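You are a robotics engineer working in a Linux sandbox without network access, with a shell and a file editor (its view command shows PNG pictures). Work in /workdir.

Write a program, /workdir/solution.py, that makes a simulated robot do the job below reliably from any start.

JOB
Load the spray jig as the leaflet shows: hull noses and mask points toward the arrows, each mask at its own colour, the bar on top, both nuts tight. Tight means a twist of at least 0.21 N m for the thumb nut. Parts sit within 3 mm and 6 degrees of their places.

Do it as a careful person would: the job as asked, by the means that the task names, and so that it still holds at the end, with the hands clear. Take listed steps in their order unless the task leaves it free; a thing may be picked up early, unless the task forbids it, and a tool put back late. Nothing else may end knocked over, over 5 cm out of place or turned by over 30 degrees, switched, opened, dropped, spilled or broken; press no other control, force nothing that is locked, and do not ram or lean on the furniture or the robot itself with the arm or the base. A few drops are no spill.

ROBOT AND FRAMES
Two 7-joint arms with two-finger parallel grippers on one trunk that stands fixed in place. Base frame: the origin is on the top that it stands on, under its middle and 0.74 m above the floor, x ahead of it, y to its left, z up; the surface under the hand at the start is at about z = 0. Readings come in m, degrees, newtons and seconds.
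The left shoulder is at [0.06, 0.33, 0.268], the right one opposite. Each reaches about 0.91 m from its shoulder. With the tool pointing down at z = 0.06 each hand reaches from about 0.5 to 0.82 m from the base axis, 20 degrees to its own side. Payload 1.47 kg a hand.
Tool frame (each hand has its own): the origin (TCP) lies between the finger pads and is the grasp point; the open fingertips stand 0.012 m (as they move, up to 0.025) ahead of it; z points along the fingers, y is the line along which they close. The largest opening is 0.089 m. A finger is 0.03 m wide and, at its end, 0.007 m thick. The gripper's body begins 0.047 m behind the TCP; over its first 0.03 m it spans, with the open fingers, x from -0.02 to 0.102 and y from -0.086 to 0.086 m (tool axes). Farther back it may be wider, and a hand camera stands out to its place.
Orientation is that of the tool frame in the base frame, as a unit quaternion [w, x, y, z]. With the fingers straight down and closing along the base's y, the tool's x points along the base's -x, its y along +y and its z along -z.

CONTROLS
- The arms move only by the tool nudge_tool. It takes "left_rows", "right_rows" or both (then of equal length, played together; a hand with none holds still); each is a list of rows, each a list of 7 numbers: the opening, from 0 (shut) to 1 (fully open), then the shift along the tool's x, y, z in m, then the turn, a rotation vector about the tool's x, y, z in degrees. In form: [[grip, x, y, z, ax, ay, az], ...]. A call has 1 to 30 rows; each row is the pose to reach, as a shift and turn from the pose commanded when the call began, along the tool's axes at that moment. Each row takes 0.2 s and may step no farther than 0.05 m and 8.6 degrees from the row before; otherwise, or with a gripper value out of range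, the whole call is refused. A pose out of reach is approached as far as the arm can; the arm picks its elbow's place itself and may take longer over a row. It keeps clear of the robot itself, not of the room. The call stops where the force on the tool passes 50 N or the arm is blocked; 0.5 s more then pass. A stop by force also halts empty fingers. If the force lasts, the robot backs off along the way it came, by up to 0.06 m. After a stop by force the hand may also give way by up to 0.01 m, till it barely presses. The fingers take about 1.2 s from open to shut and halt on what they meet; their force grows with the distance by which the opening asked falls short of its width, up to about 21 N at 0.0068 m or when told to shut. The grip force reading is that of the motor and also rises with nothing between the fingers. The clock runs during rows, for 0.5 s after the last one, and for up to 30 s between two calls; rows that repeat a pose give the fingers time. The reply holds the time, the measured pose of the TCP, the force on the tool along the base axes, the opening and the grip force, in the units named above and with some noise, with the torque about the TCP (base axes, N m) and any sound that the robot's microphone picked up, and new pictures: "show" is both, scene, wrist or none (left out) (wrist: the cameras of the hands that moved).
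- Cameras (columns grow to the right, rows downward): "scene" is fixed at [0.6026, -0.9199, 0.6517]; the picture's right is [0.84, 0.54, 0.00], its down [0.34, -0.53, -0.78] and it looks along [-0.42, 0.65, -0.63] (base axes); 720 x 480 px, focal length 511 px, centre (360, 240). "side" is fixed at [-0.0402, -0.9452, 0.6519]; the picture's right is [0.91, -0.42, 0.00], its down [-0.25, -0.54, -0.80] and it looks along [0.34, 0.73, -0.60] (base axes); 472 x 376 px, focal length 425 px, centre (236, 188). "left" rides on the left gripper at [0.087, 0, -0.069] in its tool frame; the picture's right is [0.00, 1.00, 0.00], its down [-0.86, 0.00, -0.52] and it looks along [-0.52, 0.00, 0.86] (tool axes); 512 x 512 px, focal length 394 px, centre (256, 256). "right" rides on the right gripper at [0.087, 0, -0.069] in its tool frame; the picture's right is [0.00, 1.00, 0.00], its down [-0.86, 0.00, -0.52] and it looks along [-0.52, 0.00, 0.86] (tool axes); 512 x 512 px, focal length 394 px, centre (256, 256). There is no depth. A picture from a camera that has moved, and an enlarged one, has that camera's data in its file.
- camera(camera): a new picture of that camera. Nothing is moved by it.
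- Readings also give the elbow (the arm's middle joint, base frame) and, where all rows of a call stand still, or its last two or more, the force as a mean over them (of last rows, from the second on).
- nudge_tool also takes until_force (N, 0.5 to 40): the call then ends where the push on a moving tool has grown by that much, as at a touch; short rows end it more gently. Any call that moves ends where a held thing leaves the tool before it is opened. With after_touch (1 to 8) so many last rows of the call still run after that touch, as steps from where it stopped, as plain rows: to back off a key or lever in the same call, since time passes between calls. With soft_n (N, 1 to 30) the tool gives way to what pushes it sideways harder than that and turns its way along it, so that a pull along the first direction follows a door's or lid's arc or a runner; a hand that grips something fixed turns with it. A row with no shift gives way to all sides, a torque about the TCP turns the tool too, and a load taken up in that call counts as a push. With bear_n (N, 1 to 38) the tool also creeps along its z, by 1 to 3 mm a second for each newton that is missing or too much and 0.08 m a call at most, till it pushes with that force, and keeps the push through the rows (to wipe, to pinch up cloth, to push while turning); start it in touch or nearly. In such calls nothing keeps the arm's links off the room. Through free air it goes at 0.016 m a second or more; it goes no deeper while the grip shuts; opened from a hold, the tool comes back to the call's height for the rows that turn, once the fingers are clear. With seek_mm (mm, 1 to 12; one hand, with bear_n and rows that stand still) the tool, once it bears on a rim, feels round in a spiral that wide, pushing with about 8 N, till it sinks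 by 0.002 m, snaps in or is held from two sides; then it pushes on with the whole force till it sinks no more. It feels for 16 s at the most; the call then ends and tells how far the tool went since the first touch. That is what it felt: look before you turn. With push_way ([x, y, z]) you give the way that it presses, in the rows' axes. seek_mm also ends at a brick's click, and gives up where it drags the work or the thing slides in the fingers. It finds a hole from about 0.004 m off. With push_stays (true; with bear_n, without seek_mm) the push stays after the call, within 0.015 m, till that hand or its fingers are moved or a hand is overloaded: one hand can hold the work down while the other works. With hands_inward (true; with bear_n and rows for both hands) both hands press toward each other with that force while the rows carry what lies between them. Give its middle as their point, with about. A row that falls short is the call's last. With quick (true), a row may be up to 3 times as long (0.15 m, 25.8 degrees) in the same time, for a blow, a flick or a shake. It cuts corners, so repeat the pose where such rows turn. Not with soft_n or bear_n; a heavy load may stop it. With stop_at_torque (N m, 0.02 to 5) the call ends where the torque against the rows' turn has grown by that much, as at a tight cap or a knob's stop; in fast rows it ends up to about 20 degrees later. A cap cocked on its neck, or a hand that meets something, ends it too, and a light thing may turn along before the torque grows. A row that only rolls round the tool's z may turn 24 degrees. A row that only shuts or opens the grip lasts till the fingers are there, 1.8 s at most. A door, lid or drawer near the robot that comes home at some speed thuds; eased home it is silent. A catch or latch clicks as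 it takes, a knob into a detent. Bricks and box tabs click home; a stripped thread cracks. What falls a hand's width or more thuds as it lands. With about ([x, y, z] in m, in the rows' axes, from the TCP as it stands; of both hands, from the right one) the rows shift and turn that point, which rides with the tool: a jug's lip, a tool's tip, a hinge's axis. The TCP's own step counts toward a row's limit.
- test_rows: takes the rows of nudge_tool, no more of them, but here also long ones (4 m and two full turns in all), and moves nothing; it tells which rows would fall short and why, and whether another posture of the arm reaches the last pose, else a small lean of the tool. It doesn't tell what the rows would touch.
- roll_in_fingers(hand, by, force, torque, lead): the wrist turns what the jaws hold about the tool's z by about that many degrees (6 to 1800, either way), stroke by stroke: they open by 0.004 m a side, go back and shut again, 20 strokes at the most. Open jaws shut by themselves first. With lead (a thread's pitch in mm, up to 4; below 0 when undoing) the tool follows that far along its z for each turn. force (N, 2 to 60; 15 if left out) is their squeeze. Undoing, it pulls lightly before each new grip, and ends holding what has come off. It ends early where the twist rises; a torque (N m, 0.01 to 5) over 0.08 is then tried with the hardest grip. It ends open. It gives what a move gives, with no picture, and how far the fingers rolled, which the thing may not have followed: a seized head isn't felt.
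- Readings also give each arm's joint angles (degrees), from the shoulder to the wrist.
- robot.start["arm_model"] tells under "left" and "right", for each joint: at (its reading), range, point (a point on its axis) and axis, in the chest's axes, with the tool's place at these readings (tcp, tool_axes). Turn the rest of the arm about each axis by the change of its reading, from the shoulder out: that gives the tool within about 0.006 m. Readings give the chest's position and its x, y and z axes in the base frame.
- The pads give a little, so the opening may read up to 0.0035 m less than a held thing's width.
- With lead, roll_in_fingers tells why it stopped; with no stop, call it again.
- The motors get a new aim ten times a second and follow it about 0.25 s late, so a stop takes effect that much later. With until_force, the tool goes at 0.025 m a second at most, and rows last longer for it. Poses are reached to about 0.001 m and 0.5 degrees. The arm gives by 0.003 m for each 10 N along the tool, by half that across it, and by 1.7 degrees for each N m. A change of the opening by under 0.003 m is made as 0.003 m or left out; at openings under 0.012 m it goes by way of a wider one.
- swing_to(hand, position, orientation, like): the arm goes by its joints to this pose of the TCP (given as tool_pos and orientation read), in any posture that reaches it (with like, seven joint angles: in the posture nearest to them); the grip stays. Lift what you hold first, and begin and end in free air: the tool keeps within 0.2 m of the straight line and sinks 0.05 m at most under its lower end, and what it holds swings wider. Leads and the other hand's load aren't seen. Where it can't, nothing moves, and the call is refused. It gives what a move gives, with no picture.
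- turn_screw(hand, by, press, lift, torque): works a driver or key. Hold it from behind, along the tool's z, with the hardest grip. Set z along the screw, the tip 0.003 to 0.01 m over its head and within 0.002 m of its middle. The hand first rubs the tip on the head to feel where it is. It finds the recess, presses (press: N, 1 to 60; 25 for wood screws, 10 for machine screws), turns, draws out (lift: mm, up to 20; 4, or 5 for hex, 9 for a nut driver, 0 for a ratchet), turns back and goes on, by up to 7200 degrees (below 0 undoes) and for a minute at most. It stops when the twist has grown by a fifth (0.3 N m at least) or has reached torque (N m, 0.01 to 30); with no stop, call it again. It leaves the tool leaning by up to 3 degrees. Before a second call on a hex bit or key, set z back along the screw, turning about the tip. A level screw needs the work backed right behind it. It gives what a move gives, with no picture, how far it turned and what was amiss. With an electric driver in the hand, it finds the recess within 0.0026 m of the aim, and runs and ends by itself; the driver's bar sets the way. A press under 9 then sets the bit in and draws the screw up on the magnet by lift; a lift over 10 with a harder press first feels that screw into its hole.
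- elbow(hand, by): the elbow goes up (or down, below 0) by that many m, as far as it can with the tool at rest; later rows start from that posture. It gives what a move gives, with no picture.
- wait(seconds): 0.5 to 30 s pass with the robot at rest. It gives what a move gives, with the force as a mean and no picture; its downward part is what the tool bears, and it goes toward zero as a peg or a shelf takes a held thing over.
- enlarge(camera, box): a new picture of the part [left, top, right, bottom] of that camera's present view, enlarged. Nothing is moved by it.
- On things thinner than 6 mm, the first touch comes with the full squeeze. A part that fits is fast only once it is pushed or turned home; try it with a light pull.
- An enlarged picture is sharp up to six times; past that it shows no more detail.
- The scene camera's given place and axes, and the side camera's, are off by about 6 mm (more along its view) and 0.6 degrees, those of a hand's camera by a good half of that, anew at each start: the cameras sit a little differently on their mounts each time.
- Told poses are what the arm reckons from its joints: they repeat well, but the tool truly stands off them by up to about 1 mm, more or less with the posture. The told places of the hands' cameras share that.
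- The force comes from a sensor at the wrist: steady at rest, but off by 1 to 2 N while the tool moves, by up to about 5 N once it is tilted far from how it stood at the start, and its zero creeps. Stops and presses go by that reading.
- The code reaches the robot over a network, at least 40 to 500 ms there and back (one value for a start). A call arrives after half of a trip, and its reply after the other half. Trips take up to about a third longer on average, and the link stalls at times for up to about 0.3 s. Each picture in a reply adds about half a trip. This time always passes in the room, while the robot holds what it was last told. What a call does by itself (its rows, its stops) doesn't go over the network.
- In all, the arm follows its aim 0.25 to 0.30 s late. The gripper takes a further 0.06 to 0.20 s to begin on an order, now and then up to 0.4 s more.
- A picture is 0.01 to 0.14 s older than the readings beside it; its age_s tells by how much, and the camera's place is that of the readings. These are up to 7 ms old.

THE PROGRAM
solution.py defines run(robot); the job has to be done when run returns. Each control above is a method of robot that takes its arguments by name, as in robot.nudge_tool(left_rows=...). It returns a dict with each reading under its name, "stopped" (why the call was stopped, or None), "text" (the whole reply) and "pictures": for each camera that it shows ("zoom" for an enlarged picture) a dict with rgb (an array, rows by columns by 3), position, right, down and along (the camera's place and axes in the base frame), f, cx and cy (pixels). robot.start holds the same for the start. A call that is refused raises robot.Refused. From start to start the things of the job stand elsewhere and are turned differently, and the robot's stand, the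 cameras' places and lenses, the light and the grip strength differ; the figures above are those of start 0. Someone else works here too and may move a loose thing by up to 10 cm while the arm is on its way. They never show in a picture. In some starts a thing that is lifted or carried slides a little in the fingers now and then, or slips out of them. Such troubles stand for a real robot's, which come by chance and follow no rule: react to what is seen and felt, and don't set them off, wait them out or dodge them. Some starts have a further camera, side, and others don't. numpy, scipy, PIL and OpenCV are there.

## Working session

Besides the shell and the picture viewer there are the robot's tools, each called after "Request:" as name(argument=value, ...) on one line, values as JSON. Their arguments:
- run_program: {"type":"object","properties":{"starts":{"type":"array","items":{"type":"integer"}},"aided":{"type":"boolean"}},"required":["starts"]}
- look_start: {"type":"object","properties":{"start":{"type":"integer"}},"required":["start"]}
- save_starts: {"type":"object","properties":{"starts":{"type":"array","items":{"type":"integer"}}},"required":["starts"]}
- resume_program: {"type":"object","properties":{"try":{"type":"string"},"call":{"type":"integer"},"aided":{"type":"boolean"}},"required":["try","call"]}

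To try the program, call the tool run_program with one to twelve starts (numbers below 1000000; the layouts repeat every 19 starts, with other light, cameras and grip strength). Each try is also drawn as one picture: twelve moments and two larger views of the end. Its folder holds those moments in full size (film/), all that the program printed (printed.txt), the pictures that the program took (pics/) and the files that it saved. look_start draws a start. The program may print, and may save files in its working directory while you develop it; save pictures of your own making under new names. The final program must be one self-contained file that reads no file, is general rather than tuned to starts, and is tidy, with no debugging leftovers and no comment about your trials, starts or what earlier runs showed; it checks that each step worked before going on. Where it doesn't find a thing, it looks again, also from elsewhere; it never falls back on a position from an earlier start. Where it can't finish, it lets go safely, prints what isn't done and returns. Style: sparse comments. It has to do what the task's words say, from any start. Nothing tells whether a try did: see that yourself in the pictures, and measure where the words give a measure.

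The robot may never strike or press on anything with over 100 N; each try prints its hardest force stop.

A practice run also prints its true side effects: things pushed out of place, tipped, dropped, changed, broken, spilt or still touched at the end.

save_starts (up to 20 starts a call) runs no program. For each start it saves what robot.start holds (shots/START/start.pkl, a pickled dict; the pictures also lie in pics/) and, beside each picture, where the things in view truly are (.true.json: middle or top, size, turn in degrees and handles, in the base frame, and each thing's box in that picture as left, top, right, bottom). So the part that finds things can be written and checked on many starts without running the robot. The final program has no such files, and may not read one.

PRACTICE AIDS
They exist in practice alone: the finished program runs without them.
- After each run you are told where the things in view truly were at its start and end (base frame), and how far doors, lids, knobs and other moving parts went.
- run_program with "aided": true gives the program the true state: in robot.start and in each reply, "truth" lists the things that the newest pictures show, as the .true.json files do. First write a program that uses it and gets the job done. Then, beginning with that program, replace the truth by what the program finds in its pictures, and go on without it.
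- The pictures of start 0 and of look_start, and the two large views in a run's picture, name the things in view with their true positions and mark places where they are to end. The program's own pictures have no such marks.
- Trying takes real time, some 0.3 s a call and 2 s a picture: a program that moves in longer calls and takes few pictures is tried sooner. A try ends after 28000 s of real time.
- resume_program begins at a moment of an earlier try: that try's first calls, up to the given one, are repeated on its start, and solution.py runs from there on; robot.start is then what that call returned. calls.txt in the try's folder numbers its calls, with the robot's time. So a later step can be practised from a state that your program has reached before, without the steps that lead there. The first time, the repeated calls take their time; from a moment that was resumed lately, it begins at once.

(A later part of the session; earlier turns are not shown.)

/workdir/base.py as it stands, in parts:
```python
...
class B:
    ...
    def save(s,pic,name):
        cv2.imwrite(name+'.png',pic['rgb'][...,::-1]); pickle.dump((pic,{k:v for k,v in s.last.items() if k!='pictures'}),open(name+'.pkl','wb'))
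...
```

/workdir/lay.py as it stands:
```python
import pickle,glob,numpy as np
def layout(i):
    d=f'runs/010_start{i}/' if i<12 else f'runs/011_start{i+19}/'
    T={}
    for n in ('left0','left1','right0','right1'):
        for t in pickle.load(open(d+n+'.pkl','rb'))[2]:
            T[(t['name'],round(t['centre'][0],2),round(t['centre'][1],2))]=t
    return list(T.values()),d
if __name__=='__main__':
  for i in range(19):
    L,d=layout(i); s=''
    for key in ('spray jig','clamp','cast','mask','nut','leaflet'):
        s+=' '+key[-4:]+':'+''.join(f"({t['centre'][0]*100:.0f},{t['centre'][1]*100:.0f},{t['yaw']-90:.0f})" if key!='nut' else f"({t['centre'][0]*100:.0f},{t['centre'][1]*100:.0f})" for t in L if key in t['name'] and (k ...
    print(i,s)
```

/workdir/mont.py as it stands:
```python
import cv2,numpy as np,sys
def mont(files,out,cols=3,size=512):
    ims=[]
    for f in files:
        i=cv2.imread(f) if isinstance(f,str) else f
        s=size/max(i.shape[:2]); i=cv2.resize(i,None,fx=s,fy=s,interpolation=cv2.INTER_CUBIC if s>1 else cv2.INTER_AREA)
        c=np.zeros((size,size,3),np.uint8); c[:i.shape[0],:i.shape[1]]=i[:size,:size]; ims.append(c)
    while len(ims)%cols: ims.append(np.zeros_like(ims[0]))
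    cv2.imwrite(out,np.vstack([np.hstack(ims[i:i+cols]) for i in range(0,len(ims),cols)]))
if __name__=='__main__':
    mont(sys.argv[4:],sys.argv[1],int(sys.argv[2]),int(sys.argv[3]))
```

Request:
run_program(starts=[212,213,214,215,216,217,218,219,220,221,222,223])

```text
start 212: the program ran to its end; ended at 1124 s after 412 calls; force stops 0; side effects: none; picture: runs/059_start212/film.png
truly, at the start (base frame, m): spray jig middle [0.262, 0.13, 0.041], turned -90.0 degrees; plain sand casting middle [0.261, 0.406, 0.011], turned -144.0 degrees; green spray mask middle [0.406, -0.322, 0.015], turned 51.0 degrees; plain sand casting middle [0.112, 0.479, 0.011], turned 28.0 degrees; brown spray mask middle [0.196, -0.11, 0.015], turned -82.0 degrees; plain sand casting middle [0.396, 0.508, 0.011], turned -14.0 degrees; white spray mask middle [0.308, -0.2, 0.015], turned 91.0 degrees; clamp bar middle [0.391, 0.13, 0.006], turned -90.0 degrees; thumb nut middle [0.385, 0.417, 0.008], turned 173.0 degrees; thumb nut middle [0.413, -0.083, 0.008], turned -18.0 degrees; spray jig leaflet middle [0.524, 0.189, 0.133], turned -88.0 degrees; green paint jar middle [0.606, -0.19, 0.036], turned -102.0 degrees; brown paint jar middle [0.618, -0.265, 0.036], turned -88.0 degrees; white paint jar middle [0.606, -0.34, 0.036], turned -74.0 degrees
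truly, at the end (base frame, m): spray jig middle [0.262, 0.13, 0.041], turned -90.0 degrees; plain sand casting middle [0.272, 0.22, 0.025], turned -90.0 degrees; green spray mask middle [0.267, 0.221, 0.042], turned -90.0 degrees; plain sand casting middle [0.271, 0.13, 0.025], turned -90.0 degrees; brown spray mask middle [0.267, 0.13, 0.042], turned -90.0 degrees; plain sand casting middle [0.271, 0.04, 0.025], turned -90.0 degrees; white spray mask middle [0.267, 0.041, 0.042], turned -90.0 degrees; clamp bar middle [0.268, 0.129, 0.063], turned -90.0 degrees; thumb nut middle [0.266, -0.018, 0.076], turned 69.0 degrees; thumb nut middle [0.267, 0.278, 0.076], turned -37.0 degrees
load: the hull isn't where it was
The jig is loaded and both nuts are tight.

start 213: the program ran to its end; ended at 896 s after 405 calls; force stops 0; side effects: none; picture: runs/059_start213/film.png
truly, at the start (base frame, m): spray jig middle [0.312, 0.18, 0.041], turned -90.0 degrees; plain sand casting middle [0.302, 0.429, 0.011], turned -79.0 degrees; green spray mask middle [0.176, -0.251, 0.015], turned 41.0 degrees; plain sand casting middle [0.306, 0.515, 0.011], turned -103.0 degrees; brown spray mask middle [0.192, -0.056, 0.015], turned -82.0 degrees; plain sand casting middle [0.261, 0.667, 0.011], turned 10.0 degrees; white spray mask middle [0.331, -0.154, 0.015], turned 92.0 degrees; clamp bar middle [0.44, 0.129, 0.006], turned -92.0 degrees; thumb nut middle [0.447, 0.397, 0.008], turned -105.0 degrees; thumb nut middle [0.29, -0.051, 0.008], turned -164.0 degrees; spray jig leaflet middle [0.594, 0.166, 0.133], turned -88.0 degrees; green paint jar middle [0.656, -0.14, 0.036], turned -102.0 degrees; brown paint jar middle [0.668, -0.215,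 0.036], turned -88.0 degrees
truly, at the end (base frame, m): spray jig middle [0.311, 0.18, 0.041], turned -90.0 degrees; plain sand casting middle [0.321, 0.18, 0.025], turned -90.0 degrees; green spray mask middle [0.317, 0.27, 0.042], turned -90.0 degrees; plain sand casting middle [0.32, 0.27, 0.025], turned -90.0 degrees; brown spray mask middle [0.317, 0.18, 0.042], turned -90.0 degrees; plain sand casting middle [0.321, 0.09, 0.025], turned -90.0 degrees; white spray mask middle [0.317, 0.09, 0.042], turned -90.0 degrees; clamp bar middle [0.317, 0.18, 0.063], turned -90.0 degrees; thumb nut middle [0.316, 0.328, 0.076], turned -118.0 degrees; thumb nut middle [0.316, 0.032, 0.076], turned -179.0 degrees
load: the hull has been moved
load: the hull lies otherwise than planned for
The jig is loaded and both nuts are tight.

start 214: the program ran to its end; ended at 931 s after 382 calls; force stops 0; side effects: none; picture: runs/059_start214/film.png
truly, at the start (base frame, m): spray jig middle [0.312, -0.12, 0.041], turned -90.0 degrees; plain sand casting middle [0.116, 0.043, 0.011], turned -76.0 degrees; green spray mask middle [0.145, -0.546, 0.015], turned -64.0 degrees; plain sand casting middle [0.278, 0.237, 0.011], turned -61.0 degrees; brown spray mask middle [0.294, -0.357, 0.015], turned -86.0 degrees; plain sand casting middle [0.422, 0.313, 0.011], turned 167.0 degrees; white spray mask middle [0.296, -0.482, 0.015], turned 128.0 degrees; clamp bar middle [0.452, -0.16, 0.006], turned -91.0 degrees; thumb nut middle [0.489, 0.135, 0.008], turned -150.0 degrees; thumb nut middle [0.45, -0.395, 0.008], turned -24.0 degrees; spray jig leaflet middle [0.6, -0.144, 0.133], turned -95.0 degrees; white paint jar middle [0.656, -0.59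, 0.036], turned -74.0 degrees; brown paint jar middle [0.668, -0.515, 0.036], turned -88.0 degrees; green paint jar middle [0.656, -0.44, 0.036], turned -102.0 degrees
truly, at the end (base frame, m): spray jig middle [0.312, -0.12, 0.041], turned -90.0 degrees; plain sand casting middle [0.32, -0.03, 0.025], turned -90.0 degrees; green spray mask middle [0.317, -0.03, 0.042], turned -90.0 degrees; plain sand casting middle [0.321, -0.12, 0.025], turned -90.0 degrees; brown spray mask middle [0.318, -0.121, 0.042], turned -90.0 degrees; plain sand casting middle [0.321, -0.21, 0.025], turned -89.0 degrees; white spray mask middle [0.317, -0.21, 0.042], turned -90.0 degrees; clamp bar middle [0.317, -0.119, 0.063], turned -90.0 degrees; thumb nut middle [0.317, -0.268, 0.076], turned 106.0 degrees; thumb nut middle [0.316, 0.028, 0.076], turned 50.0 degrees
The jig is loaded and both nuts are tight.

start 215: the program ran to its end; ended at 918 s after 403 calls; force stops 0; side effects: none; picture: runs/059_start215/film.png
truly, at the start (base frame, m): spray jig middle [0.312, 0.18, 0.041], turned -90.0 degrees; plain sand casting middle [0.174, 0.469, 0.011], turned 87.0 degrees; green spray mask middle [0.38, -0.284, 0.015], turned 174.0 degrees; plain sand casting middle [0.402, 0.545, 0.011], turned -142.0 degrees; brown spray mask middle [0.177, -0.068, 0.015], turned -140.0 degrees; plain sand casting middle [0.574, 0.436, 0.011], turned 124.0 degrees; white spray mask middle [0.326, -0.151, 0.015], turned 116.0 degrees; clamp bar middle [0.446, 0.149, 0.006], turned -95.0 degrees; thumb nut middle [0.392, 0.437, 0.008], turned 179.0 degrees; thumb nut middle [0.362, -0.056, 0.008], turned -22.0 degrees; green paint jar middle [0.656, -0.14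, 0.036], turned -102.0 degrees; spray jig leaflet middle [0.616, 0.142, 0.133], turned -89.0 degrees; brown paint jar middle [0.668, -0.215, 0.036], turned -88.0 degrees; white paint jar middle [0.656, -0.29, 0.036], turned -74.0 degrees
truly, at the end (base frame, m): spray jig middle [0.312, 0.18, 0.041], turned -90.0 degrees; plain sand casting middle [0.321, 0.18, 0.025], turned -90.0 degrees; green spray mask middle [0.318, 0.271, 0.042], turned -90.0 degrees; plain sand casting middle [0.321, 0.09, 0.025], turned -90.0 degrees; brown spray mask middle [0.317, 0.18, 0.042], turned -90.0 degrees; plain sand casting middle [0.322, 0.271, 0.025], turned -90.0 degrees; white spray mask middle [0.317, 0.091, 0.042], turned -90.0 degrees; clamp bar middle [0.317, 0.18, 0.063], turned -90.0 degrees; thumb nut middle [0.317, 0.032, 0.076], turned 77.0 degrees; thumb nut middle [0.317, 0.328, 0.076], turned 58.0 degrees
The jig is loaded and both nuts are tight.

start 216: the program ran to its end; ended at 1016 s after 393 calls; force stops 0; side effects: none; picture: runs/059_start216/film.png
truly, at the start (base frame, m): spray jig middle [0.312, 0.18, 0.041], turned -90.0 degrees; plain sand casting middle [0.294, 0.403, 0.011], turned -100.0 degrees; green spray mask middle [0.168, -0.206, 0.015], turned -59.0 degrees; plain sand casting middle [0.234, 0.516, 0.011], turned -153.0 degrees; brown spray mask middle [0.354, -0.053, 0.015], turned -98.0 degrees; plain sand casting middle [0.28, 0.644, 0.011], turned 71.0 degrees; white spray mask middle [0.178, -0.07, 0.015], turned 122.0 degrees; clamp bar middle [0.425, 0.173, 0.006], turned -90.0 degrees; thumb nut middle [0.402, 0.438, 0.008], turned 27.0 degrees; thumb nut middle [0.502, -0.104, 0.008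], turned -64.0 degrees; spray jig leaflet middle [0.581, 0.198, 0.133], turned -95.0 degrees; green paint jar middle [0.656, -0.14, 0.036], turned -102.0 degrees
truly, at the end (base frame, m): spray jig middle [0.311, 0.18, 0.041], turned -90.0 degrees; plain sand casting middle [0.321, 0.18, 0.025], turned -90.0 degrees; green spray mask middle [0.316, 0.27, 0.042], turned -89.0 degrees; plain sand casting middle [0.32, 0.27, 0.025], turned -90.0 degrees; brown spray mask middle [0.317, 0.18, 0.042], turned -90.0 degrees; plain sand casting middle [0.321, 0.09, 0.025], turned -90.0 degrees; white spray mask middle [0.317, 0.09, 0.042], turned -90.0 degrees; clamp bar middle [0.317, 0.181, 0.063], turned -90.0 degrees; thumb nut middle [0.317, 0.032, 0.076], turned -77.0 degrees; thumb nut middle [0.316, 0.328, 0.076], turned -80.0 degrees
load: no way to carry the hull
The jig is loaded and both nuts are tight.

start 217: the program ran to its end; ended at 968 s after 437 calls; force stops 0; side effects: none; picture: runs/059_start217/film.png
truly, at the start (base frame, m): spray jig middle [0.262, 0.03, 0.041], turned -90.0 degrees; plain sand casting middle [0.427, 0.451, 0.011], turned 103.0 degrees; green spray mask middle [0.276, -0.38, 0.015], turned -82.0 degrees; plain sand casting middle [0.281, 0.28, 0.011], turned -92.0 degrees; brown spray mask middle [0.281, -0.192, 0.015], turned -78.0 degrees; plain sand casting middle [0.22, 0.528, 0.011], turned 114.0 degrees; white spray mask middle [0.266, -0.288, 0.015], turned 89.0 degrees; clamp bar middle [0.378, 0.06, 0.006], turned -88.0 degrees; thumb nut middle [0.383, 0.261, 0.008], turned -106.0 degrees; thumb nut middle [0.398, -0.161, 0.008], turned 12.0 degrees; spray jig leaflet middle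 [0.565, 0.03, 0.133], turned -90.0 degrees; green paint jar middle [0.606, -0.29, 0.036], turned -102.0 degrees; brown paint jar middle [0.618, -0.365, 0.036], turned -88.0 degrees; white paint jar middle [0.606, -0.44, 0.036], turned -74.0 degrees
truly, at the end (base frame, m): spray jig middle [0.262, 0.031, 0.041], turned -90.0 degrees; plain sand casting middle [0.272, -0.06, 0.025], turned -90.0 degrees; green spray mask middle [0.267, 0.121, 0.042], turned -90.0 degrees; plain sand casting middle [0.27, 0.031, 0.025], turned -90.0 degrees; brown spray mask middle [0.267, 0.03, 0.042], turned -90.0 degrees; plain sand casting middle [0.271, 0.121, 0.025], turned -90.0 degrees; white spray mask middle [0.268, -0.06, 0.042], turned -90.0 degrees; clamp bar middle [0.268, 0.03, 0.063], turned -90.0 degrees; thumb nut middle [0.266, 0.179, 0.076], turned -120.0 degrees; thumb nut middle [0.267, -0.117, 0.076], turned -3.0 degrees
load: no way to carry the hull
load: the green mask has been moved
The jig is loaded and both nuts are tight.

start 218: the program ran to its end; ended at 1027 s after 411 calls; force stops 0; side effects: none; picture: runs/059_start218/film.png
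truly, at the start (base frame, m): spray jig middle [0.212, -0.02, 0.041], turned -90.0 degrees; plain sand casting middle [0.06, 0.168, 0.011], turned -71.0 degrees; green spray mask middle [0.151, -0.488, 0.015], turned -169.0 degrees; plain sand casting middle [0.188, 0.278, 0.011], turned -11.0 degrees; brown spray mask middle [0.181, -0.237, 0.015], turned -87.0 degrees; plain sand casting middle [0.214, 0.472, 0.011], turned -18.0 degrees; white spray mask middle [0.22, -0.374, 0.015], turned -89.0 degrees; clamp bar middle [0.333, -0.037, 0.006], turned -92.0 degrees; thumb nut middle [0.405, 0.294, 0.008], turned 173.0 degrees; thumb nut middle [0.278, -0.306, 0.008], turned -120.0 degrees; spray jig leaflet middle [0.478, 0.02, 0.133], turned -89.0 degrees; white paint jar middle [0.556, -0.49, 0.036], turned -74.0 degrees; brown paint jar middle [0.568, -0.415, 0.036], turned -88.0 degrees; green paint jar middle [0.556, -0.34, 0.036], turned -102.0 degrees
truly, at the end (base frame, m): spray jig middle [0.208, -0.019, 0.041], turned -88.0 degrees; plain sand casting middle [0.217, -0.019, 0.025], turned -88.0 degrees; green spray mask middle [0.211, 0.072, 0.042], turned -89.0 degrees; plain sand casting middle [0.215, 0.071, 0.025], turned -88.0 degrees; brown spray mask middle [0.213, -0.019, 0.042], turned -89.0 degrees; plain sand casting middle [0.22, -0.109, 0.025], turned -88.0 degrees; white spray mask middle [0.217, -0.108, 0.042], turned -88.0 degrees; clamp bar middle [0.213, -0.02, 0.063], turned -88.0 degrees; thumb nut middle [0.208, 0.129, 0.076], turned 156.0 degrees; thumb nut middle [0.217, -0.167, 0.076], turned -134.0 degrees
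load: swing_to was refused: it found no way there; nothing moved
load: the brown mask has been moved
The jig is loaded and both nuts are tight.

start 219: the program ran to its end; ended at 1414 s after 757 calls; force stops 0; side effects: none; picture: runs/059_start219/film.png
truly, at the start (base frame, m): spray jig middle [0.312, 0.03, 0.041], turned -90.0 degrees; plain sand casting middle [0.352, 0.24, 0.011], turned 95.0 degrees; green spray mask middle [0.456, -0.343, 0.015], turned 129.0 degrees; plain sand casting middle [0.316, 0.338, 0.011], turned -139.0 degrees; brown spray mask middle [0.25, -0.197, 0.015], turned -102.0 degrees; plain sand casting middle [0.529, 0.376, 0.011], turned 111.0 degrees; white spray mask middle [0.299, -0.323, 0.015], turned 112.0 degrees; clamp bar middle [0.433, -0.033, 0.006], turned -94.0 degrees; thumb nut middle [0.465, 0.203, 0.008], turned 53.0 degrees; thumb nut middle [0.509, -0.229, 0.008], turned 105.0 degrees; spray jig leaflet middle [0.615, 0.03, 0.133], turned -90.0 degrees; green paint jar middle [0.656, -0.29, 0.036], turned -102.0 degrees; brown paint jar middle [0.668, -0.365, 0.036], turned -88.0 degrees; white paint jar middle [0.656, -0.44, 0.036], turned -74.0 degrees
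truly, at the end (base frame, m): spray jig middle [0.312, 0.03, 0.041], turned -90.0 degrees; plain sand casting middle [0.322, 0.12, 0.025], turned -90.0 degrees; green spray mask middle [0.317, 0.12, 0.042], turned -90.0 degrees; plain sand casting middle [0.322, 0.03, 0.025], turned -90.0 degrees; brown spray mask middle [0.318, 0.03, 0.042], turned -90.0 degrees; plain sand casting middle [0.321, -0.06, 0.025], turned -90.0 degrees; white spray mask middle [0.318, -0.059, 0.042], turned -90.0 degrees; clamp bar middle [0.318, 0.031, 0.063], turned -90.0 degrees; thumb nut middle [0.216, 0.043, 0.015], turned -1.0 degrees; thumb nut middle [0.317, -0.118, 0.076], turned 91.0 degrees
load: stopped in row 6 (left hand): the held thing left the tool; the commanded pose is now the measured one
load: the hull has been moved
load: stopped (left hand): the held thing left the tool; the commanded pose is now the measured one
fasten: stopped in row 5 (right hand): the held thing left the tool; the commanded pose is now the measured one
fasten: the upturned nut lies otherwise than planned for
fasten: stopped (left hand): the held thing left the tool; the commanded pose is now the measured one
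fasten: the nut isn't where it was
fasten: the nut isn't where it was
fasten: the nut isn't where it was
fasten: the nut isn't where it was
fasten: the nut isn't where it was
fasten: the nut isn't where it was
fasten: the nut isn't where it was
fasten: the nut isn't where it was
fasten: the nut isn't where it was
fasten: the nut isn't where it was
fasten: the nut isn't where it was
fasten: the nut isn't where it was
fasten: the nut isn't where it was
fasten: the nut isn't where it was
fasten: the nut isn't where it was
fasten: the nut isn't where it was
fasten: the nut isn't where it was
fasten: the nut isn't where it was
fasten: the nut isn't where it was
fasten: the nut isn't where it was
fasten: the nut isn't where it was
fasten: the nut isn't where it was
fasten: the nut isn't where it was
Giving up: fasten failed 20 times
Not done: nut not in place

start 220: the program ran to its end; ended at 954 s after 375 calls; force stops 0; side effects: none; picture: runs/059_start220/film.png
truly, at the start (base frame, m): spray jig middle [0.284, 0.174, 0.041], turned -94.0 degrees; plain sand casting middle [0.46, 0.542, 0.011], turned -121.0 degrees; green spray mask middle [0.309, -0.285, 0.015], turned -132.0 degrees; plain sand casting middle [0.312, 0.435, 0.011], turned -121.0 degrees; brown spray mask middle [0.286, -0.056, 0.015], turned -80.0 degrees; plain sand casting middle [0.172, 0.441, 0.011], turned -53.0 degrees; white spray mask middle [0.352, -0.156, 0.015], turned 71.0 degrees; clamp bar middle [0.487, 0.159, 0.006], turned -90.0 degrees; thumb nut middle [0.435, 0.441, 0.008], turned -55.0 degrees; thumb nut middle [0.424, -0.031, 0.008], turned -123.0 degrees; spray jig leaflet middle [0.622, 0.187, 0.133], turned -90.0 degrees; green paint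 jar middle [0.656, -0.14, 0.036], turned -102.0 degrees; brown paint jar middle [0.668, -0.215, 0.036], turned -88.0 degrees
truly, at the end (base frame, m): spray jig middle [0.284, 0.174, 0.041], turned -94.0 degrees; plain sand casting middle [0.287, 0.083, 0.025], turned -94.0 degrees; green spray mask middle [0.295, 0.264, 0.042], turned -93.0 degrees; plain sand casting middle [0.292, 0.173, 0.025], turned -94.0 degrees; brown spray mask middle [0.289, 0.172, 0.042], turned -94.0 degrees; plain sand casting middle [0.298, 0.263, 0.025], turned -93.0 degrees; white spray mask middle [0.284, 0.084, 0.042], turned -94.0 degrees; clamp bar middle [0.289, 0.173, 0.063], turned -94.0 degrees; thumb nut middle [0.279, 0.026, 0.076], turned -162.0 degrees; thumb nut middle [0.298, 0.321, 0.076], turned -142.0 degrees
The jig is loaded and both nuts are tight.

start 221: the program ran to its end; ended at 940 s after 398 calls; force stops 0; side effects: none; picture: runs/059_start221/film.png
truly, at the start (base frame, m): spray jig middle [0.312, 0.18, 0.041], turned -90.0 degrees; plain sand casting middle [0.219, 0.428, 0.011], turned -11.0 degrees; green spray mask middle [0.459, -0.307, 0.015], turned 130.0 degrees; plain sand casting middle [0.483, 0.531, 0.011], turned -51.0 degrees; brown spray mask middle [0.255, -0.051, 0.015], turned 87.0 degrees; plain sand casting middle [0.336, 0.555, 0.011], turned -90.0 degrees; white spray mask middle [0.365, -0.169, 0.015], turned 91.0 degrees; clamp bar middle [0.441, 0.18, 0.006], turned -90.0 degrees; thumb nut middle [0.336, 0.441, 0.008], turned -161.0 degrees; thumb nut middle [0.575, -0.058, 0.008], turned -115.0 degrees; spray jig leaflet middle [0.591, 0.211, 0.133], turned -83.0 degrees; green paint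 jar middle [0.656, -0.14, 0.036], turned -102.0 degrees; brown paint jar middle [0.668, -0.215, 0.036], turned -88.0 degrees
truly, at the end (base frame, m): spray jig middle [0.312, 0.18, 0.041], turned -90.0 degrees; plain sand casting middle [0.32, 0.27, 0.025], turned -90.0 degrees; green spray mask middle [0.316, 0.271, 0.042], turned -90.0 degrees; plain sand casting middle [0.321, 0.09, 0.025], turned -90.0 degrees; brown spray mask middle [0.317, 0.18, 0.042], turned -90.0 degrees; plain sand casting middle [0.321, 0.18, 0.025], turned -90.0 degrees; white spray mask middle [0.318, 0.09, 0.042], turned -90.0 degrees; clamp bar middle [0.317, 0.181, 0.063], turned -90.0 degrees; thumb nut middle [0.316, 0.328, 0.076], turned -178.0 degrees; thumb nut middle [0.317, 0.032, 0.076], turned -127.0 degrees
The jig is loaded and both nuts are tight.

start 222: the program ran to its end; ended at 975 s after 400 calls; force stops 0; side effects: none; picture: runs/059_start222/film.png
truly, at the start (base frame, m): spray jig middle [0.235, 0.068, 0.041], turned -99.0 degrees; plain sand casting middle [0.296, 0.321, 0.011], turned -87.0 degrees; green spray mask middle [0.293, -0.367, 0.015], turned 48.0 degrees; plain sand casting middle [0.299, 0.422, 0.011], turned 84.0 degrees; brown spray mask middle [0.351, -0.161, 0.015], turned -88.0 degrees; plain sand casting middle [0.374, 0.52, 0.011], turned -56.0 degrees; white spray mask middle [0.202, -0.235, 0.015], turned 91.0 degrees; clamp bar middle [0.396, 0.16, 0.006], turned 91.0 degrees; thumb nut middle [0.397, 0.374, 0.008], turned 47.0 degrees; thumb nut middle [0.395, -0.232, 0.008], turned -53.0 degrees; spray jig leaflet middle [0.59, 0.097, 0.133], turned -99.0 degrees; green paint jar middle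 [0.656, -0.24, 0.036], turned -102.0 degrees; brown paint jar middle [0.668, -0.315, 0.036], turned -88.0 degrees; white paint jar middle [0.656, -0.39, 0.036], turned -74.0 degrees
truly, at the end (base frame, m): spray jig middle [0.235, 0.069, 0.041], turned -99.0 degrees; plain sand casting middle [0.244, 0.067, 0.025], turned -99.0 degrees; green spray mask middle [0.253, 0.157, 0.042], turned -99.0 degrees; plain sand casting middle [0.257, 0.156, 0.025], turned -99.0 degrees; brown spray mask middle [0.24, 0.067, 0.042], turned -99.0 degrees; plain sand casting middle [0.23, -0.021, 0.025], turned -99.0 degrees; white spray mask middle [0.226, -0.021, 0.042], turned -99.0 degrees; clamp bar middle [0.24, 0.069, 0.063], turned 81.0 degrees; thumb nut middle [0.262, 0.214, 0.076], turned 25.0 degrees; thumb nut middle [0.217, -0.078, 0.076], turned 12.0 degrees
load: the hull isn't where it was
The jig is loaded and both nuts are tight.

start 223: the program ran to its end; ended at 1085 s after 405 calls; force stops 0; side effects: none; picture: runs/059_start223/film.png
truly, at the start (base frame, m): spray jig middle [0.262, 0.18, 0.041], turned -90.0 degrees; plain sand casting middle [0.435, 0.578, 0.011], turned -156.0 degrees; green spray mask middle [0.416, -0.302, 0.015], turned -21.0 degrees; plain sand casting middle [0.077, 0.473, 0.011], turned 52.0 degrees; brown spray mask middle [0.162, -0.049, 0.015], turned -91.0 degrees; plain sand casting middle [0.276, 0.505, 0.011], turned 144.0 degrees; white spray mask middle [0.381, -0.165, 0.015], turned 62.0 degrees; clamp bar middle [0.372, 0.159, 0.006], turned -91.0 degrees; thumb nut middle [0.387, 0.42, 0.008], turned 145.0 degrees; thumb nut middle [0.437, -0.071, 0.008], turned 110.0 degrees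; spray jig leaflet middle [0.545, 0.195, 0.133], turned -90.0 degrees; green paint jar middle [0.606, -0.14, 0.036], turned -102.0 degrees; brown paint jar middle [0.618, -0.215, 0.036], turned -88.0 degrees; white paint jar middle [0.606, -0.29, 0.036], turned -74.0 degrees
truly, at the end (base frame, m): spray jig middle [0.262, 0.18, 0.041], turned -90.0 degrees; plain sand casting middle [0.271, 0.27, 0.025], turned -90.0 degrees; green spray mask middle [0.267, 0.27, 0.042], turned -90.0 degrees; plain sand casting middle [0.272, 0.18, 0.025], turned -90.0 degrees; brown spray mask middle [0.267, 0.179, 0.042], turned -90.0 degrees; plain sand casting middle [0.272, 0.09, 0.025], turned -90.0 degrees; white spray mask middle [0.268, 0.091, 0.042], turned -90.0 degrees; clamp bar middle [0.267, 0.18, 0.063], turned -90.0 degrees; thumb nut middle [0.267, 0.032, 0.076], turned 41.0 degrees; thumb nut middle [0.267, 0.328, 0.076], turned 92.0 degrees
The jig is loaded and both nuts are tight.
```

View /workdir/runs/059_start219/film.png

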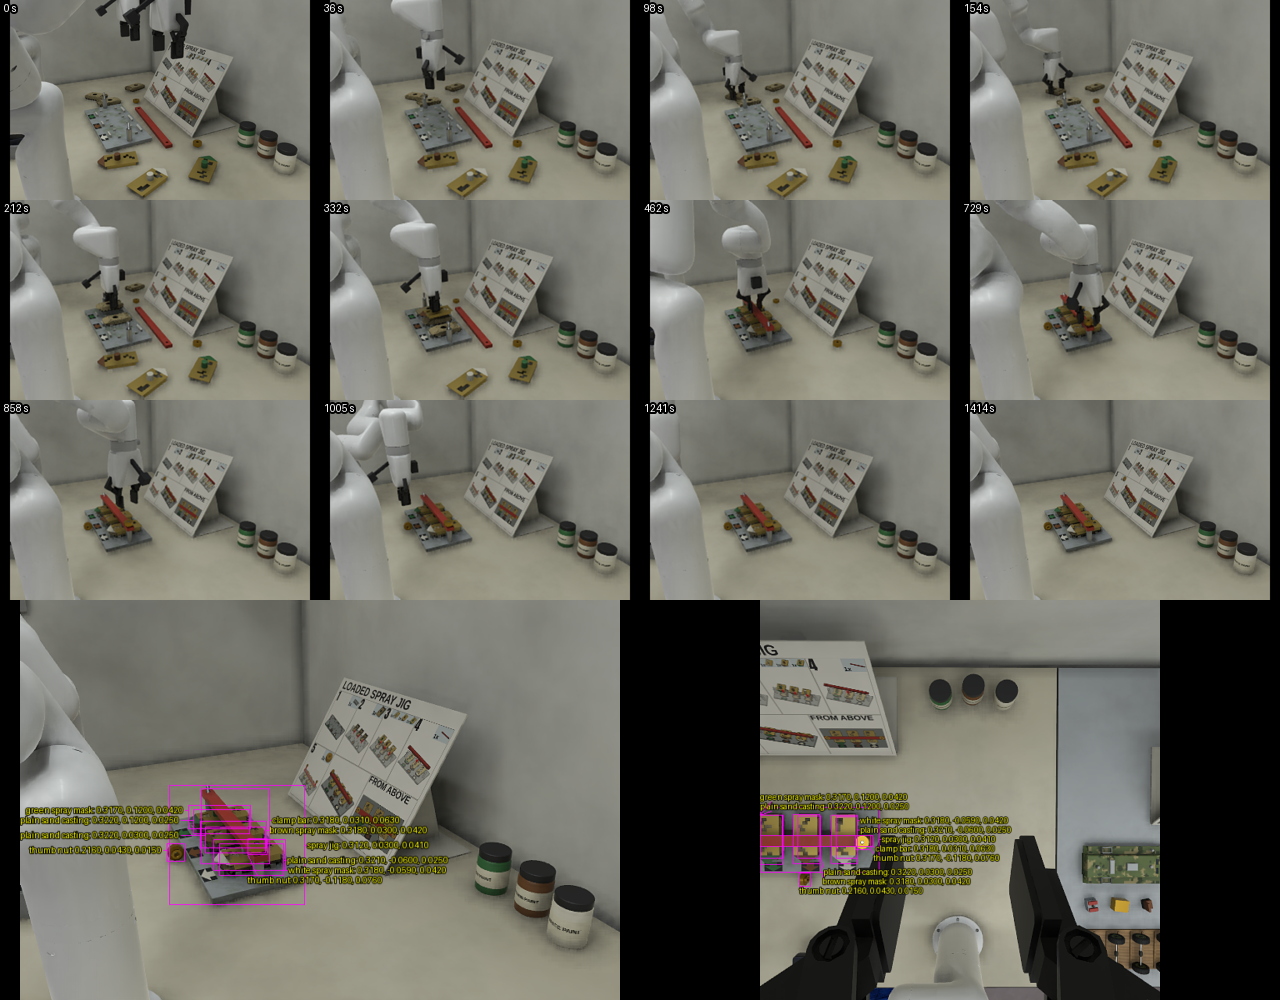

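```bash
cd /workdir; ls runs/059_start219 runs/059_start219/film; ls runs/059_start219/pics | grep png | tail -130 | tr '\n' ' '; grep -n "left the tool" runs/059_start219/calls.txt | cut -c1-250; sed -n '440,560p' runs/059_start219/calls.txt | cut -c1-170
```

```text
runs/059_start219:
calls.txt
film
film.png
pics
printed.txt
solution.py

runs/059_start219/film:
00_0s.png
01_36s.png
02_98s.png
03_154s.png
04_212s.png
05_332s.png
06_462s.png
07_729s.png
08_858s.png
09_1005s.png
10_1241s.png
11_1414s.png
341_right.png 354_left.png 356_left.png 358_right.png 360_right.png 363_left.png 366_left.png 369_left.png 379_left.png 381_left.png 383_right.png 385_right.png 390_right.png 394_left.png 396_left.png 398_right.png 400_right.png 404_left.png 409_left.png 411_left.png 413_right.png 415_right.png 419_right.png 423_left.png 426_left.png 428_right.png 430_right.png 434_right.png 436_right.png 444_right.png 447_right.png 450_right.png 459_right.png 505_right.png 512_left.png 516_left.png 518_left.png 520_right.png 522_right.png 526_right.png 532_left.png 534_left.png 536_right.png 538_right.png 542_left.png 546_left.png 548_left.png 550_right.png 552_right.png 556_right.png 561_left.png 563_left.png 565_right.png 567_right.png 571_left.png 576_left.png 578_left.png 580_right.png 582_right.png 588_left.png 594_left.png 596_left.png 598_right.png 600_right.png 604_right.png 609_left.png 611_left.png 613_right.png 615_right.png 622_left.png 627_left.png 629_left.png 631_right.png 633_right.png 637_right.png 641_left.png 643_left.png 645_right.png 647_right.png 654_left.png 659_left.png 661_left.png 663_right.png 665_right.png 669_right.png 673_left.png 675_left.png 677_right.png 679_right.png 686_left.png 691_left.png 693_left.png 695_right.png 697_right.png 701_right.png 705_left.png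 707_left.png 709_right.png 711_right.png 717_left.png 723_left.png 725_left.png 727_right.png 729_right.png 734_right.png 739_left.png 741_left.png 743_right.png 745_right.png 750_right.png 755_left.png 758_left.png 760_right.png 762_right.png 767_left.png 772_left.png 774_left.png 776_right.png 778_right.png 782_right.png 786_left.png 788_left.png 790_right.png 792_right.png 798_left.png 803_left.png 805_left.png 807_right.png 809_right.png 814_right.png 440 820.6 s nudge_tool
441 821.6 s nudge_tool
442 822.6 s nudge_tool
443 823.6 s nudge_tool
444 824.7 s nudge_tool
445 825.7 s nudge_tool
446 839.5 s roll_in_fingers
447 841.1 s nudge_tool
448 842.1 s nudge_tool
449 843.2 s nudge_tool
450 844.2 s nudge_tool
451 845.2 s nudge_tool
452 846.2 s nudge_tool
453 855.7 s roll_in_fingers
454 857.1 s nudge_tool
455 857.9 s nudge_tool
456 860.8 s swing_to
457 862.8 s swing_to
458 864.4 s nudge_tool
459 866.4 s swing_to
460 868.5 s swing_to
461 869.3 s nudge_tool
462 872.4 s swing_to
463 874.4 s swing_to
464 876.0 s nudge_tool
465 876.8 s nudge_tool
466 878.9 s nudge_tool
467 879.7 s nudge_tool
468 881.2 s nudge_tool
469 882.0 s nudge_tool
470 884.1 s nudge_tool
471 884.9 s nudge_tool
472 892.0 s nudge_tool
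473 893.9 s swing_to
474 896.0 s swing_to
475 896.8 s nudge_tool
476 899.8 s swing_to
477 901.2 s swing_to
478 903.6 s swing_to
479 905.6 s nudge_tool
480 906.5 s nudge_tool
481 908.5 s nudge_tool
482 909.4 s nudge_tool
483 911.0 s nudge_tool
484 911.9 s nudge_tool
485 914.0 s nudge_tool
486 914.8 s nudge_tool
487 919.9 s nudge_tool
488 922.0 s swing_to
489 924.0 s swing_to
490 924.8 s nudge_tool
491 927.7 s swing_to
492 929.7 s swing_to
493 931.3 s nudge_tool
494 932.1 s nudge_tool
495 934.2 s nudge_tool
496 935.0 s nudge_tool
497 937.1 s nudge_tool
498 937.9 s nudge_tool
499 940.0 s nudge_tool
500 940.8 s nudge_tool
501 944.8 s nudge_tool
502 947.4 s swing_to
503 950.1 s swing_to
504 951.0 s nudge_tool
505 954.1 s swing_to
506 956.0 s swing_to
507 958.0 s nudge_tool
508 958.9 s nudge_tool
509 961.0 s nudge_tool
510 961.8 s nudge_tool
511 964.2 s nudge_tool
512 965.0 s nudge_tool
513 967.4 s nudge_tool
514 968.2 s nudge_tool
515 972.3 s nudge_tool
516 974.5 s swing_to
517 977.1 s swing_to
518 977.9 s nudge_tool
519 980.0 s swing_to
520 981.7 s swing_to
521 983.4 s swing_to
522 985.0 s nudge_tool
523 985.9 s nudge_tool
524 988.0 s nudge_tool
525 988.9 s nudge_tool
526 990.9 s nudge_tool
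527 991.8 s nudge_tool
528 993.9 s nudge_tool
529 994.7 s nudge_tool
530 999.4 s nudge_tool
531 1001.3 s swing_to
532 1003.1 s swing_to
533 1004.7 s swing_to
534 1005.5 s nudge_tool
535 1007.6 s swing_to
536 1009.1 s swing_to
537 1010.7 s swing_to
538 1013.7 s swing_to
539 1015.9 s nudge_tool
540 1016.7 s nudge_tool
541 1018.8 s nudge_tool
542 1019.6 s nudge_tool
543 1021.7 s nudge_tool
544 1022.5 s nudge_tool
545 1024.6 s nudge_tool
546 1025.4 s nudge_tool
547 1030.0 s nudge_tool
548 1032.2 s swing_to
549 1034.4 s swing_to
550 1035.2 s nudge_tool
551 1037.2 s swing_to
552 1039.1 s swing_to
553 1041.7 s swing_to
554 1043.7 s nudge_tool
555 1044.5 s nudge_tool
556 1046.6 s nudge_tool
557 1047.4 s nudge_tool
558 1049.9 s nudge_tool
559 1050.7 s nudge_tool
560 1052.8 s nudge_tool
```

```bash
cd /workdir; cat runs/059_start219/pics/512_left.json; python3 - <<'EOF'
from PIL import Image, ImageDraw
names='369_left 379_left 381_left 390_right 404_left 419_right 512_left 516_left 520_right 526_right 542_left 588_left'.split()
W=Image.new('RGB',(400*4,400*3))
for i,n in enumerate(names):
    im=Image.open(f'/workdir/runs/059_start219/pics/{n}.png').convert('RGB').resize((400,400)); ImageDraw.Draw(im).text((4,4),n,fill=(255,0,0)); W.paste(im,(400*(i%4),400*(i//4)))
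W.save('/workdir/v/m219.png')
EOF
cat dbg.py; cat vw.py; cat lib.py; cat ed.py
```

```text
{"position": [0.1295, 0.0427, 0.2013], "right": [0.0, 1.0, -0.0022], "down": [0.8575, 0.0011, 0.5145], "along": [0.5145, -0.0019, -0.8575], "f": 394.3, "cx": 256.0, "cy": 256.0, "age_s": 0.125}

# ---------------------------------------------------------------- DEBUG
import pickle, time, functools
np.set_printoptions(precision=1, suppress=True, linewidth=200)
import builtins
def log(*a):
    with open('log.txt', 'a') as f: builtins.print(*a, file=f)
def print(*a):
    log('>>>', *a); builtins.print(*a)
DBG = dict(n=0, truth=None, k=0, job=None)
def _note(r):
    return ' | '.join(l for l in r['text'].split('\n') if not any(l.startswith(p) for p in('t:','left_','right_','chest','head','left joints','right joints')))
_call = Rig.call
def call(self, name, **a):
    DBG['n'] += 1
    try:
        r = _call(self, name, **a)
    except Trouble as t:
        log('   #%d REFUSED %s' % (DBG['n'], t)); raise
    if r.get('truth'): DBG['truth'] = r['truth']
    n = _note(r).replace('the force on the tool changed by as much as was asked; the commanded pose now lies on the row\'s line, as far along as the tool got', 'touch')
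    if n.strip(' |') and not n.startswith('pictures'): log('   #%d t=%.0f %s: %s' % (DBG['n'], self.state['t'], name, n[:260]))
    return r
Rig.call = call
def truth_of(part):
    best = None
    for t in DBG['truth'] or []:
        key = {'hull': 'casting', 'bar': 'clamp bar', 'nut': 'thumb nut', 'upturned nut': 'thumb nut', 'upturned hull': 'casting', 'hull on its side': 'casting', 'bar on its edge': 'clamp bar', 'jig': 'spray jig'}.get(part[0], part[0].replace(' ', ' spray '))
        if t['name'].endswith(key) and 'centre' in t:
            P = flat(*t['centre'][:2], (t['yaw'] - 90) * DEG, t['foot_top_z'][0])
            P = P @ {'jig': flat(-.005, 0), 'hull': flat(.004, 0), 'bar': flat(0, 0, np.pi / 2)}.get(part[0], np.eye(4))
            d = np.linalg.norm((P - part[1])[:3, 3])
            if best is None or d < best[0]: best = (d, P)
    if best is None: return ''
    e = six_of(inv(best[1]) @ part[1])
    return 'err %s %s' % (e[:3] / MM, e[3:] / DEG)
_look = Job.look
def look(self, hand):
    v = _look(self, hand); DBG['k'] += 1
    st = {k: x for k, x in self.rig.state.items() if k != 'pictures'}
    pickle.dump(dict(pic=self.rig.state['pictures'][hand], state=st, hand=hand, error=v.eye.error, cast=v.eye.cast, jig=self.jig, n=DBG['n'],
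                     parts=[(p.kind.name, p.pose, p.grip, p.seat) for p in self.parts]), open('v%03d.pkl' % DBG['k'], 'wb'))
    return v
Job.look = look
_fit = fit
def fit(view, edges, guess, *a, **k):
    f = _fit(view, edges, guess, *a, **k)
    DBG.setdefault('sup', []).append(f.support)
    return f
def watched(name, what):
    fn = getattr(Job, name)
    @functools.wraps(fn)
    def w(self, *a, **k):
        DBG['sup'] = []; nm, before = what(self, *a)
        try:
            return fn(self, *a, **k)
        finally:
            nm, after = what(self, *a)
            mv = '' if before is None or after is None else 'moved %s %s' % (six_of(inv(before) @ after)[:3] / MM, six_of(inv(before) @ after)[3:] / DEG)
            log('      v%03d %s %s %.2f/%d %s %s' % (DBG['k'], name, nm, max(DBG['sup'] or [0]), len(DBG['sup']), mv, '' if after is None else truth_of((nm, after))))
    setattr(Job, name, w)
watched('see_jig', lambda s, v: ('jig', s.jig))
watched('see_stud', lambda s, v, x: ('jig', s.jig))
watched('see_loose', lambda s, v, p: (p.kind.name, p.pose))
watched('see_held', lambda s, v, p: (p.kind.name, v.tool @ inv(p.grip)))
watched('check_seat', lambda s, h, p, x: (p.kind.name, p.pose))
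watched('see_nut', lambda s, h, p: (p.kind.name, p.pose))
def traced(cls, name, show=lambda r: ''):
    fn = getattr(cls, name)
    @functools.wraps(fn)
    def w(self, *a, **k):
        rig = self.rig if cls is Job else self
        what = ' '.join(x.kind.name if isinstance(x, Part) else x if isinstance(x, str) else '' for x in a).strip()
        t0 = time.process_time()
        if cls is Job: log('#%d t=%.0f %s %s %s' % (DBG['n'], rig.state['t'], name, what, k or ''))
        r = fn(self, *a, **k)
        if show(r): log('   #%d %s -> %s (%.1fs)' % (DBG['n'], name, show(r), time.process_time() - t0))
        return r
    setattr(cls, name, w)
for n in ('survey', 'calibrate', 'load', 'take', 'convey', 'insert', 'tighten', 'find', 'relay', 'put_down', 'turn_over', 'drag'): traced(Job, n)
traced(Job, 'plan', lambda p: p and '%s %.1f grip %s yaw %.0f goal %d' % (p.hand, p.cost, p.grip[:3, 3] / MM, yaw_of(p.grip) / DEG, p.goal))
traced(Rig, 'roll', lambda r: 'left %s right %s' % (np.round(r['left_joint angles']), np.round(r['right_joint angles'])))
traced(Rig, 'seek', lambda r: '%.1f mm' % (r / MM))
traced(Rig, 'feel', lambda r: '%.1f mm' % (r / MM))

_swing0 = Rig.swing
def _swing1(self, hand, q):
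    a = self.joints(hand)
    try: _swing0(self, hand, q)
    finally:
        if np.abs(q - self.joints(hand)).max() > 10 * DEG: log('   #%d POSTURE %s from %s asked %s got %s' % (DBG['n'], hand, np.degrees(a).round(), np.degrees(q).round(), np.degrees(self.joints(hand)).round()))
Rig.swing = _swing1
from lib import *
def load(run,k):
    d=pickle.load(open(f'runs/{run}/v{k:03d}.pkl','rb')); e=Eye(); e.error,e.cast=d['error'],d['cast']; h=d['hand']
    d['view']=View(e,d['pic'],d['state'][h+'_tool_pos'],d['state'][h+'_width']); d['truth']=d['state'].get('truth',[]); return d
def held(d):
    p=d['view'].tool[:3,3]
    return min((t for t in d['truth'] if 'jig' not in t['name']),key=lambda t:np.linalg.norm(np.array(t['centre'])-p))
if __name__=='__main__':
    for k in range(int(sys.argv[2]),int(sys.argv[3])+1):
        d=load(sys.argv[1],k); t=held(d); v=d['view']; h=d['hand']
        print(k,t['name'][-8:],'in tool',carry(inv(v.tool),t['centre'])/MM,'foot/top',np.array(t['foot_top_z'])/MM,'yaw',round(wrap(t['yaw']*DEG-yaw_of(v.tool))/DEG,1),'w',d['state'][h+'_width'],{k:x for k,x in t.items() if k not in('name','centre','yaw','foot_top_z','box','size')})
import glob,pickle,json,time,sys
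for f in sorted(glob.glob('/workdir/src/*.py')): exec(compile(open(f).read(),f,'exec'))
from lay import layout
from mont import mont
np.set_printoptions(precision=2,suppress=True,linewidth=200)
def pose(t): return flat(*t['centre'][:2],(t['yaw']-90)*DEG)
def true0(i):
    out=[]
    for f in glob.glob(f"/workdir/shots/{i}/pics/*.true.json"): out+=json.load(open(f))["things"]
    return out
def true_pose(t):
    n=t['name']; P=pose(t); P[2,3]=t['foot_top_z'][0]
    if n=='spray jig': return P@flat(-.005,0)
    if 'cast' in n: return P@flat(.004,0)
    if 'bar' in n: return P@flat(0,0,np.pi/2)
    if 'leaf' in n: return P@flat(.0965,0,np.pi)
    return P
def draw(v,kind,P,z=1,im=None,col=(255,0,255)):
    if im is None:
        im=v.rgb[...,::-1].astype(np.uint8).copy(); im[v.shown<.5]=im[v.shown<.5]*.5+(60,0,0); im=cv2.resize(im,None,fx=z,fy=z,interpolation=cv2.INTER_CUBIC)
    pts=kind.edges[0][:,0] if len(kind.edges) else kind.spots[0][2]
    for q in v.pixels(carry(P,pts)): cv2.circle(im,tuple(int(a) for a in (q*z-.5)*16),12,col,-1,cv2.LINE_AA,4)
    return im
def wrap(angle): return (angle + np.pi) % (2 * np.pi) - np.pi
def sub(path,a,b,n=1):
    s=open(path).read(); assert s.count(a)==n,(path,a,s.count(a)); open(path,'w').write(s.replace(a,b))
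A,V,T,O,R,J=('src/10_arm.py','src/20_vision.py','src/25_things.py','src/28_room.py','src/30_rig.py','src/40_job.py')
```

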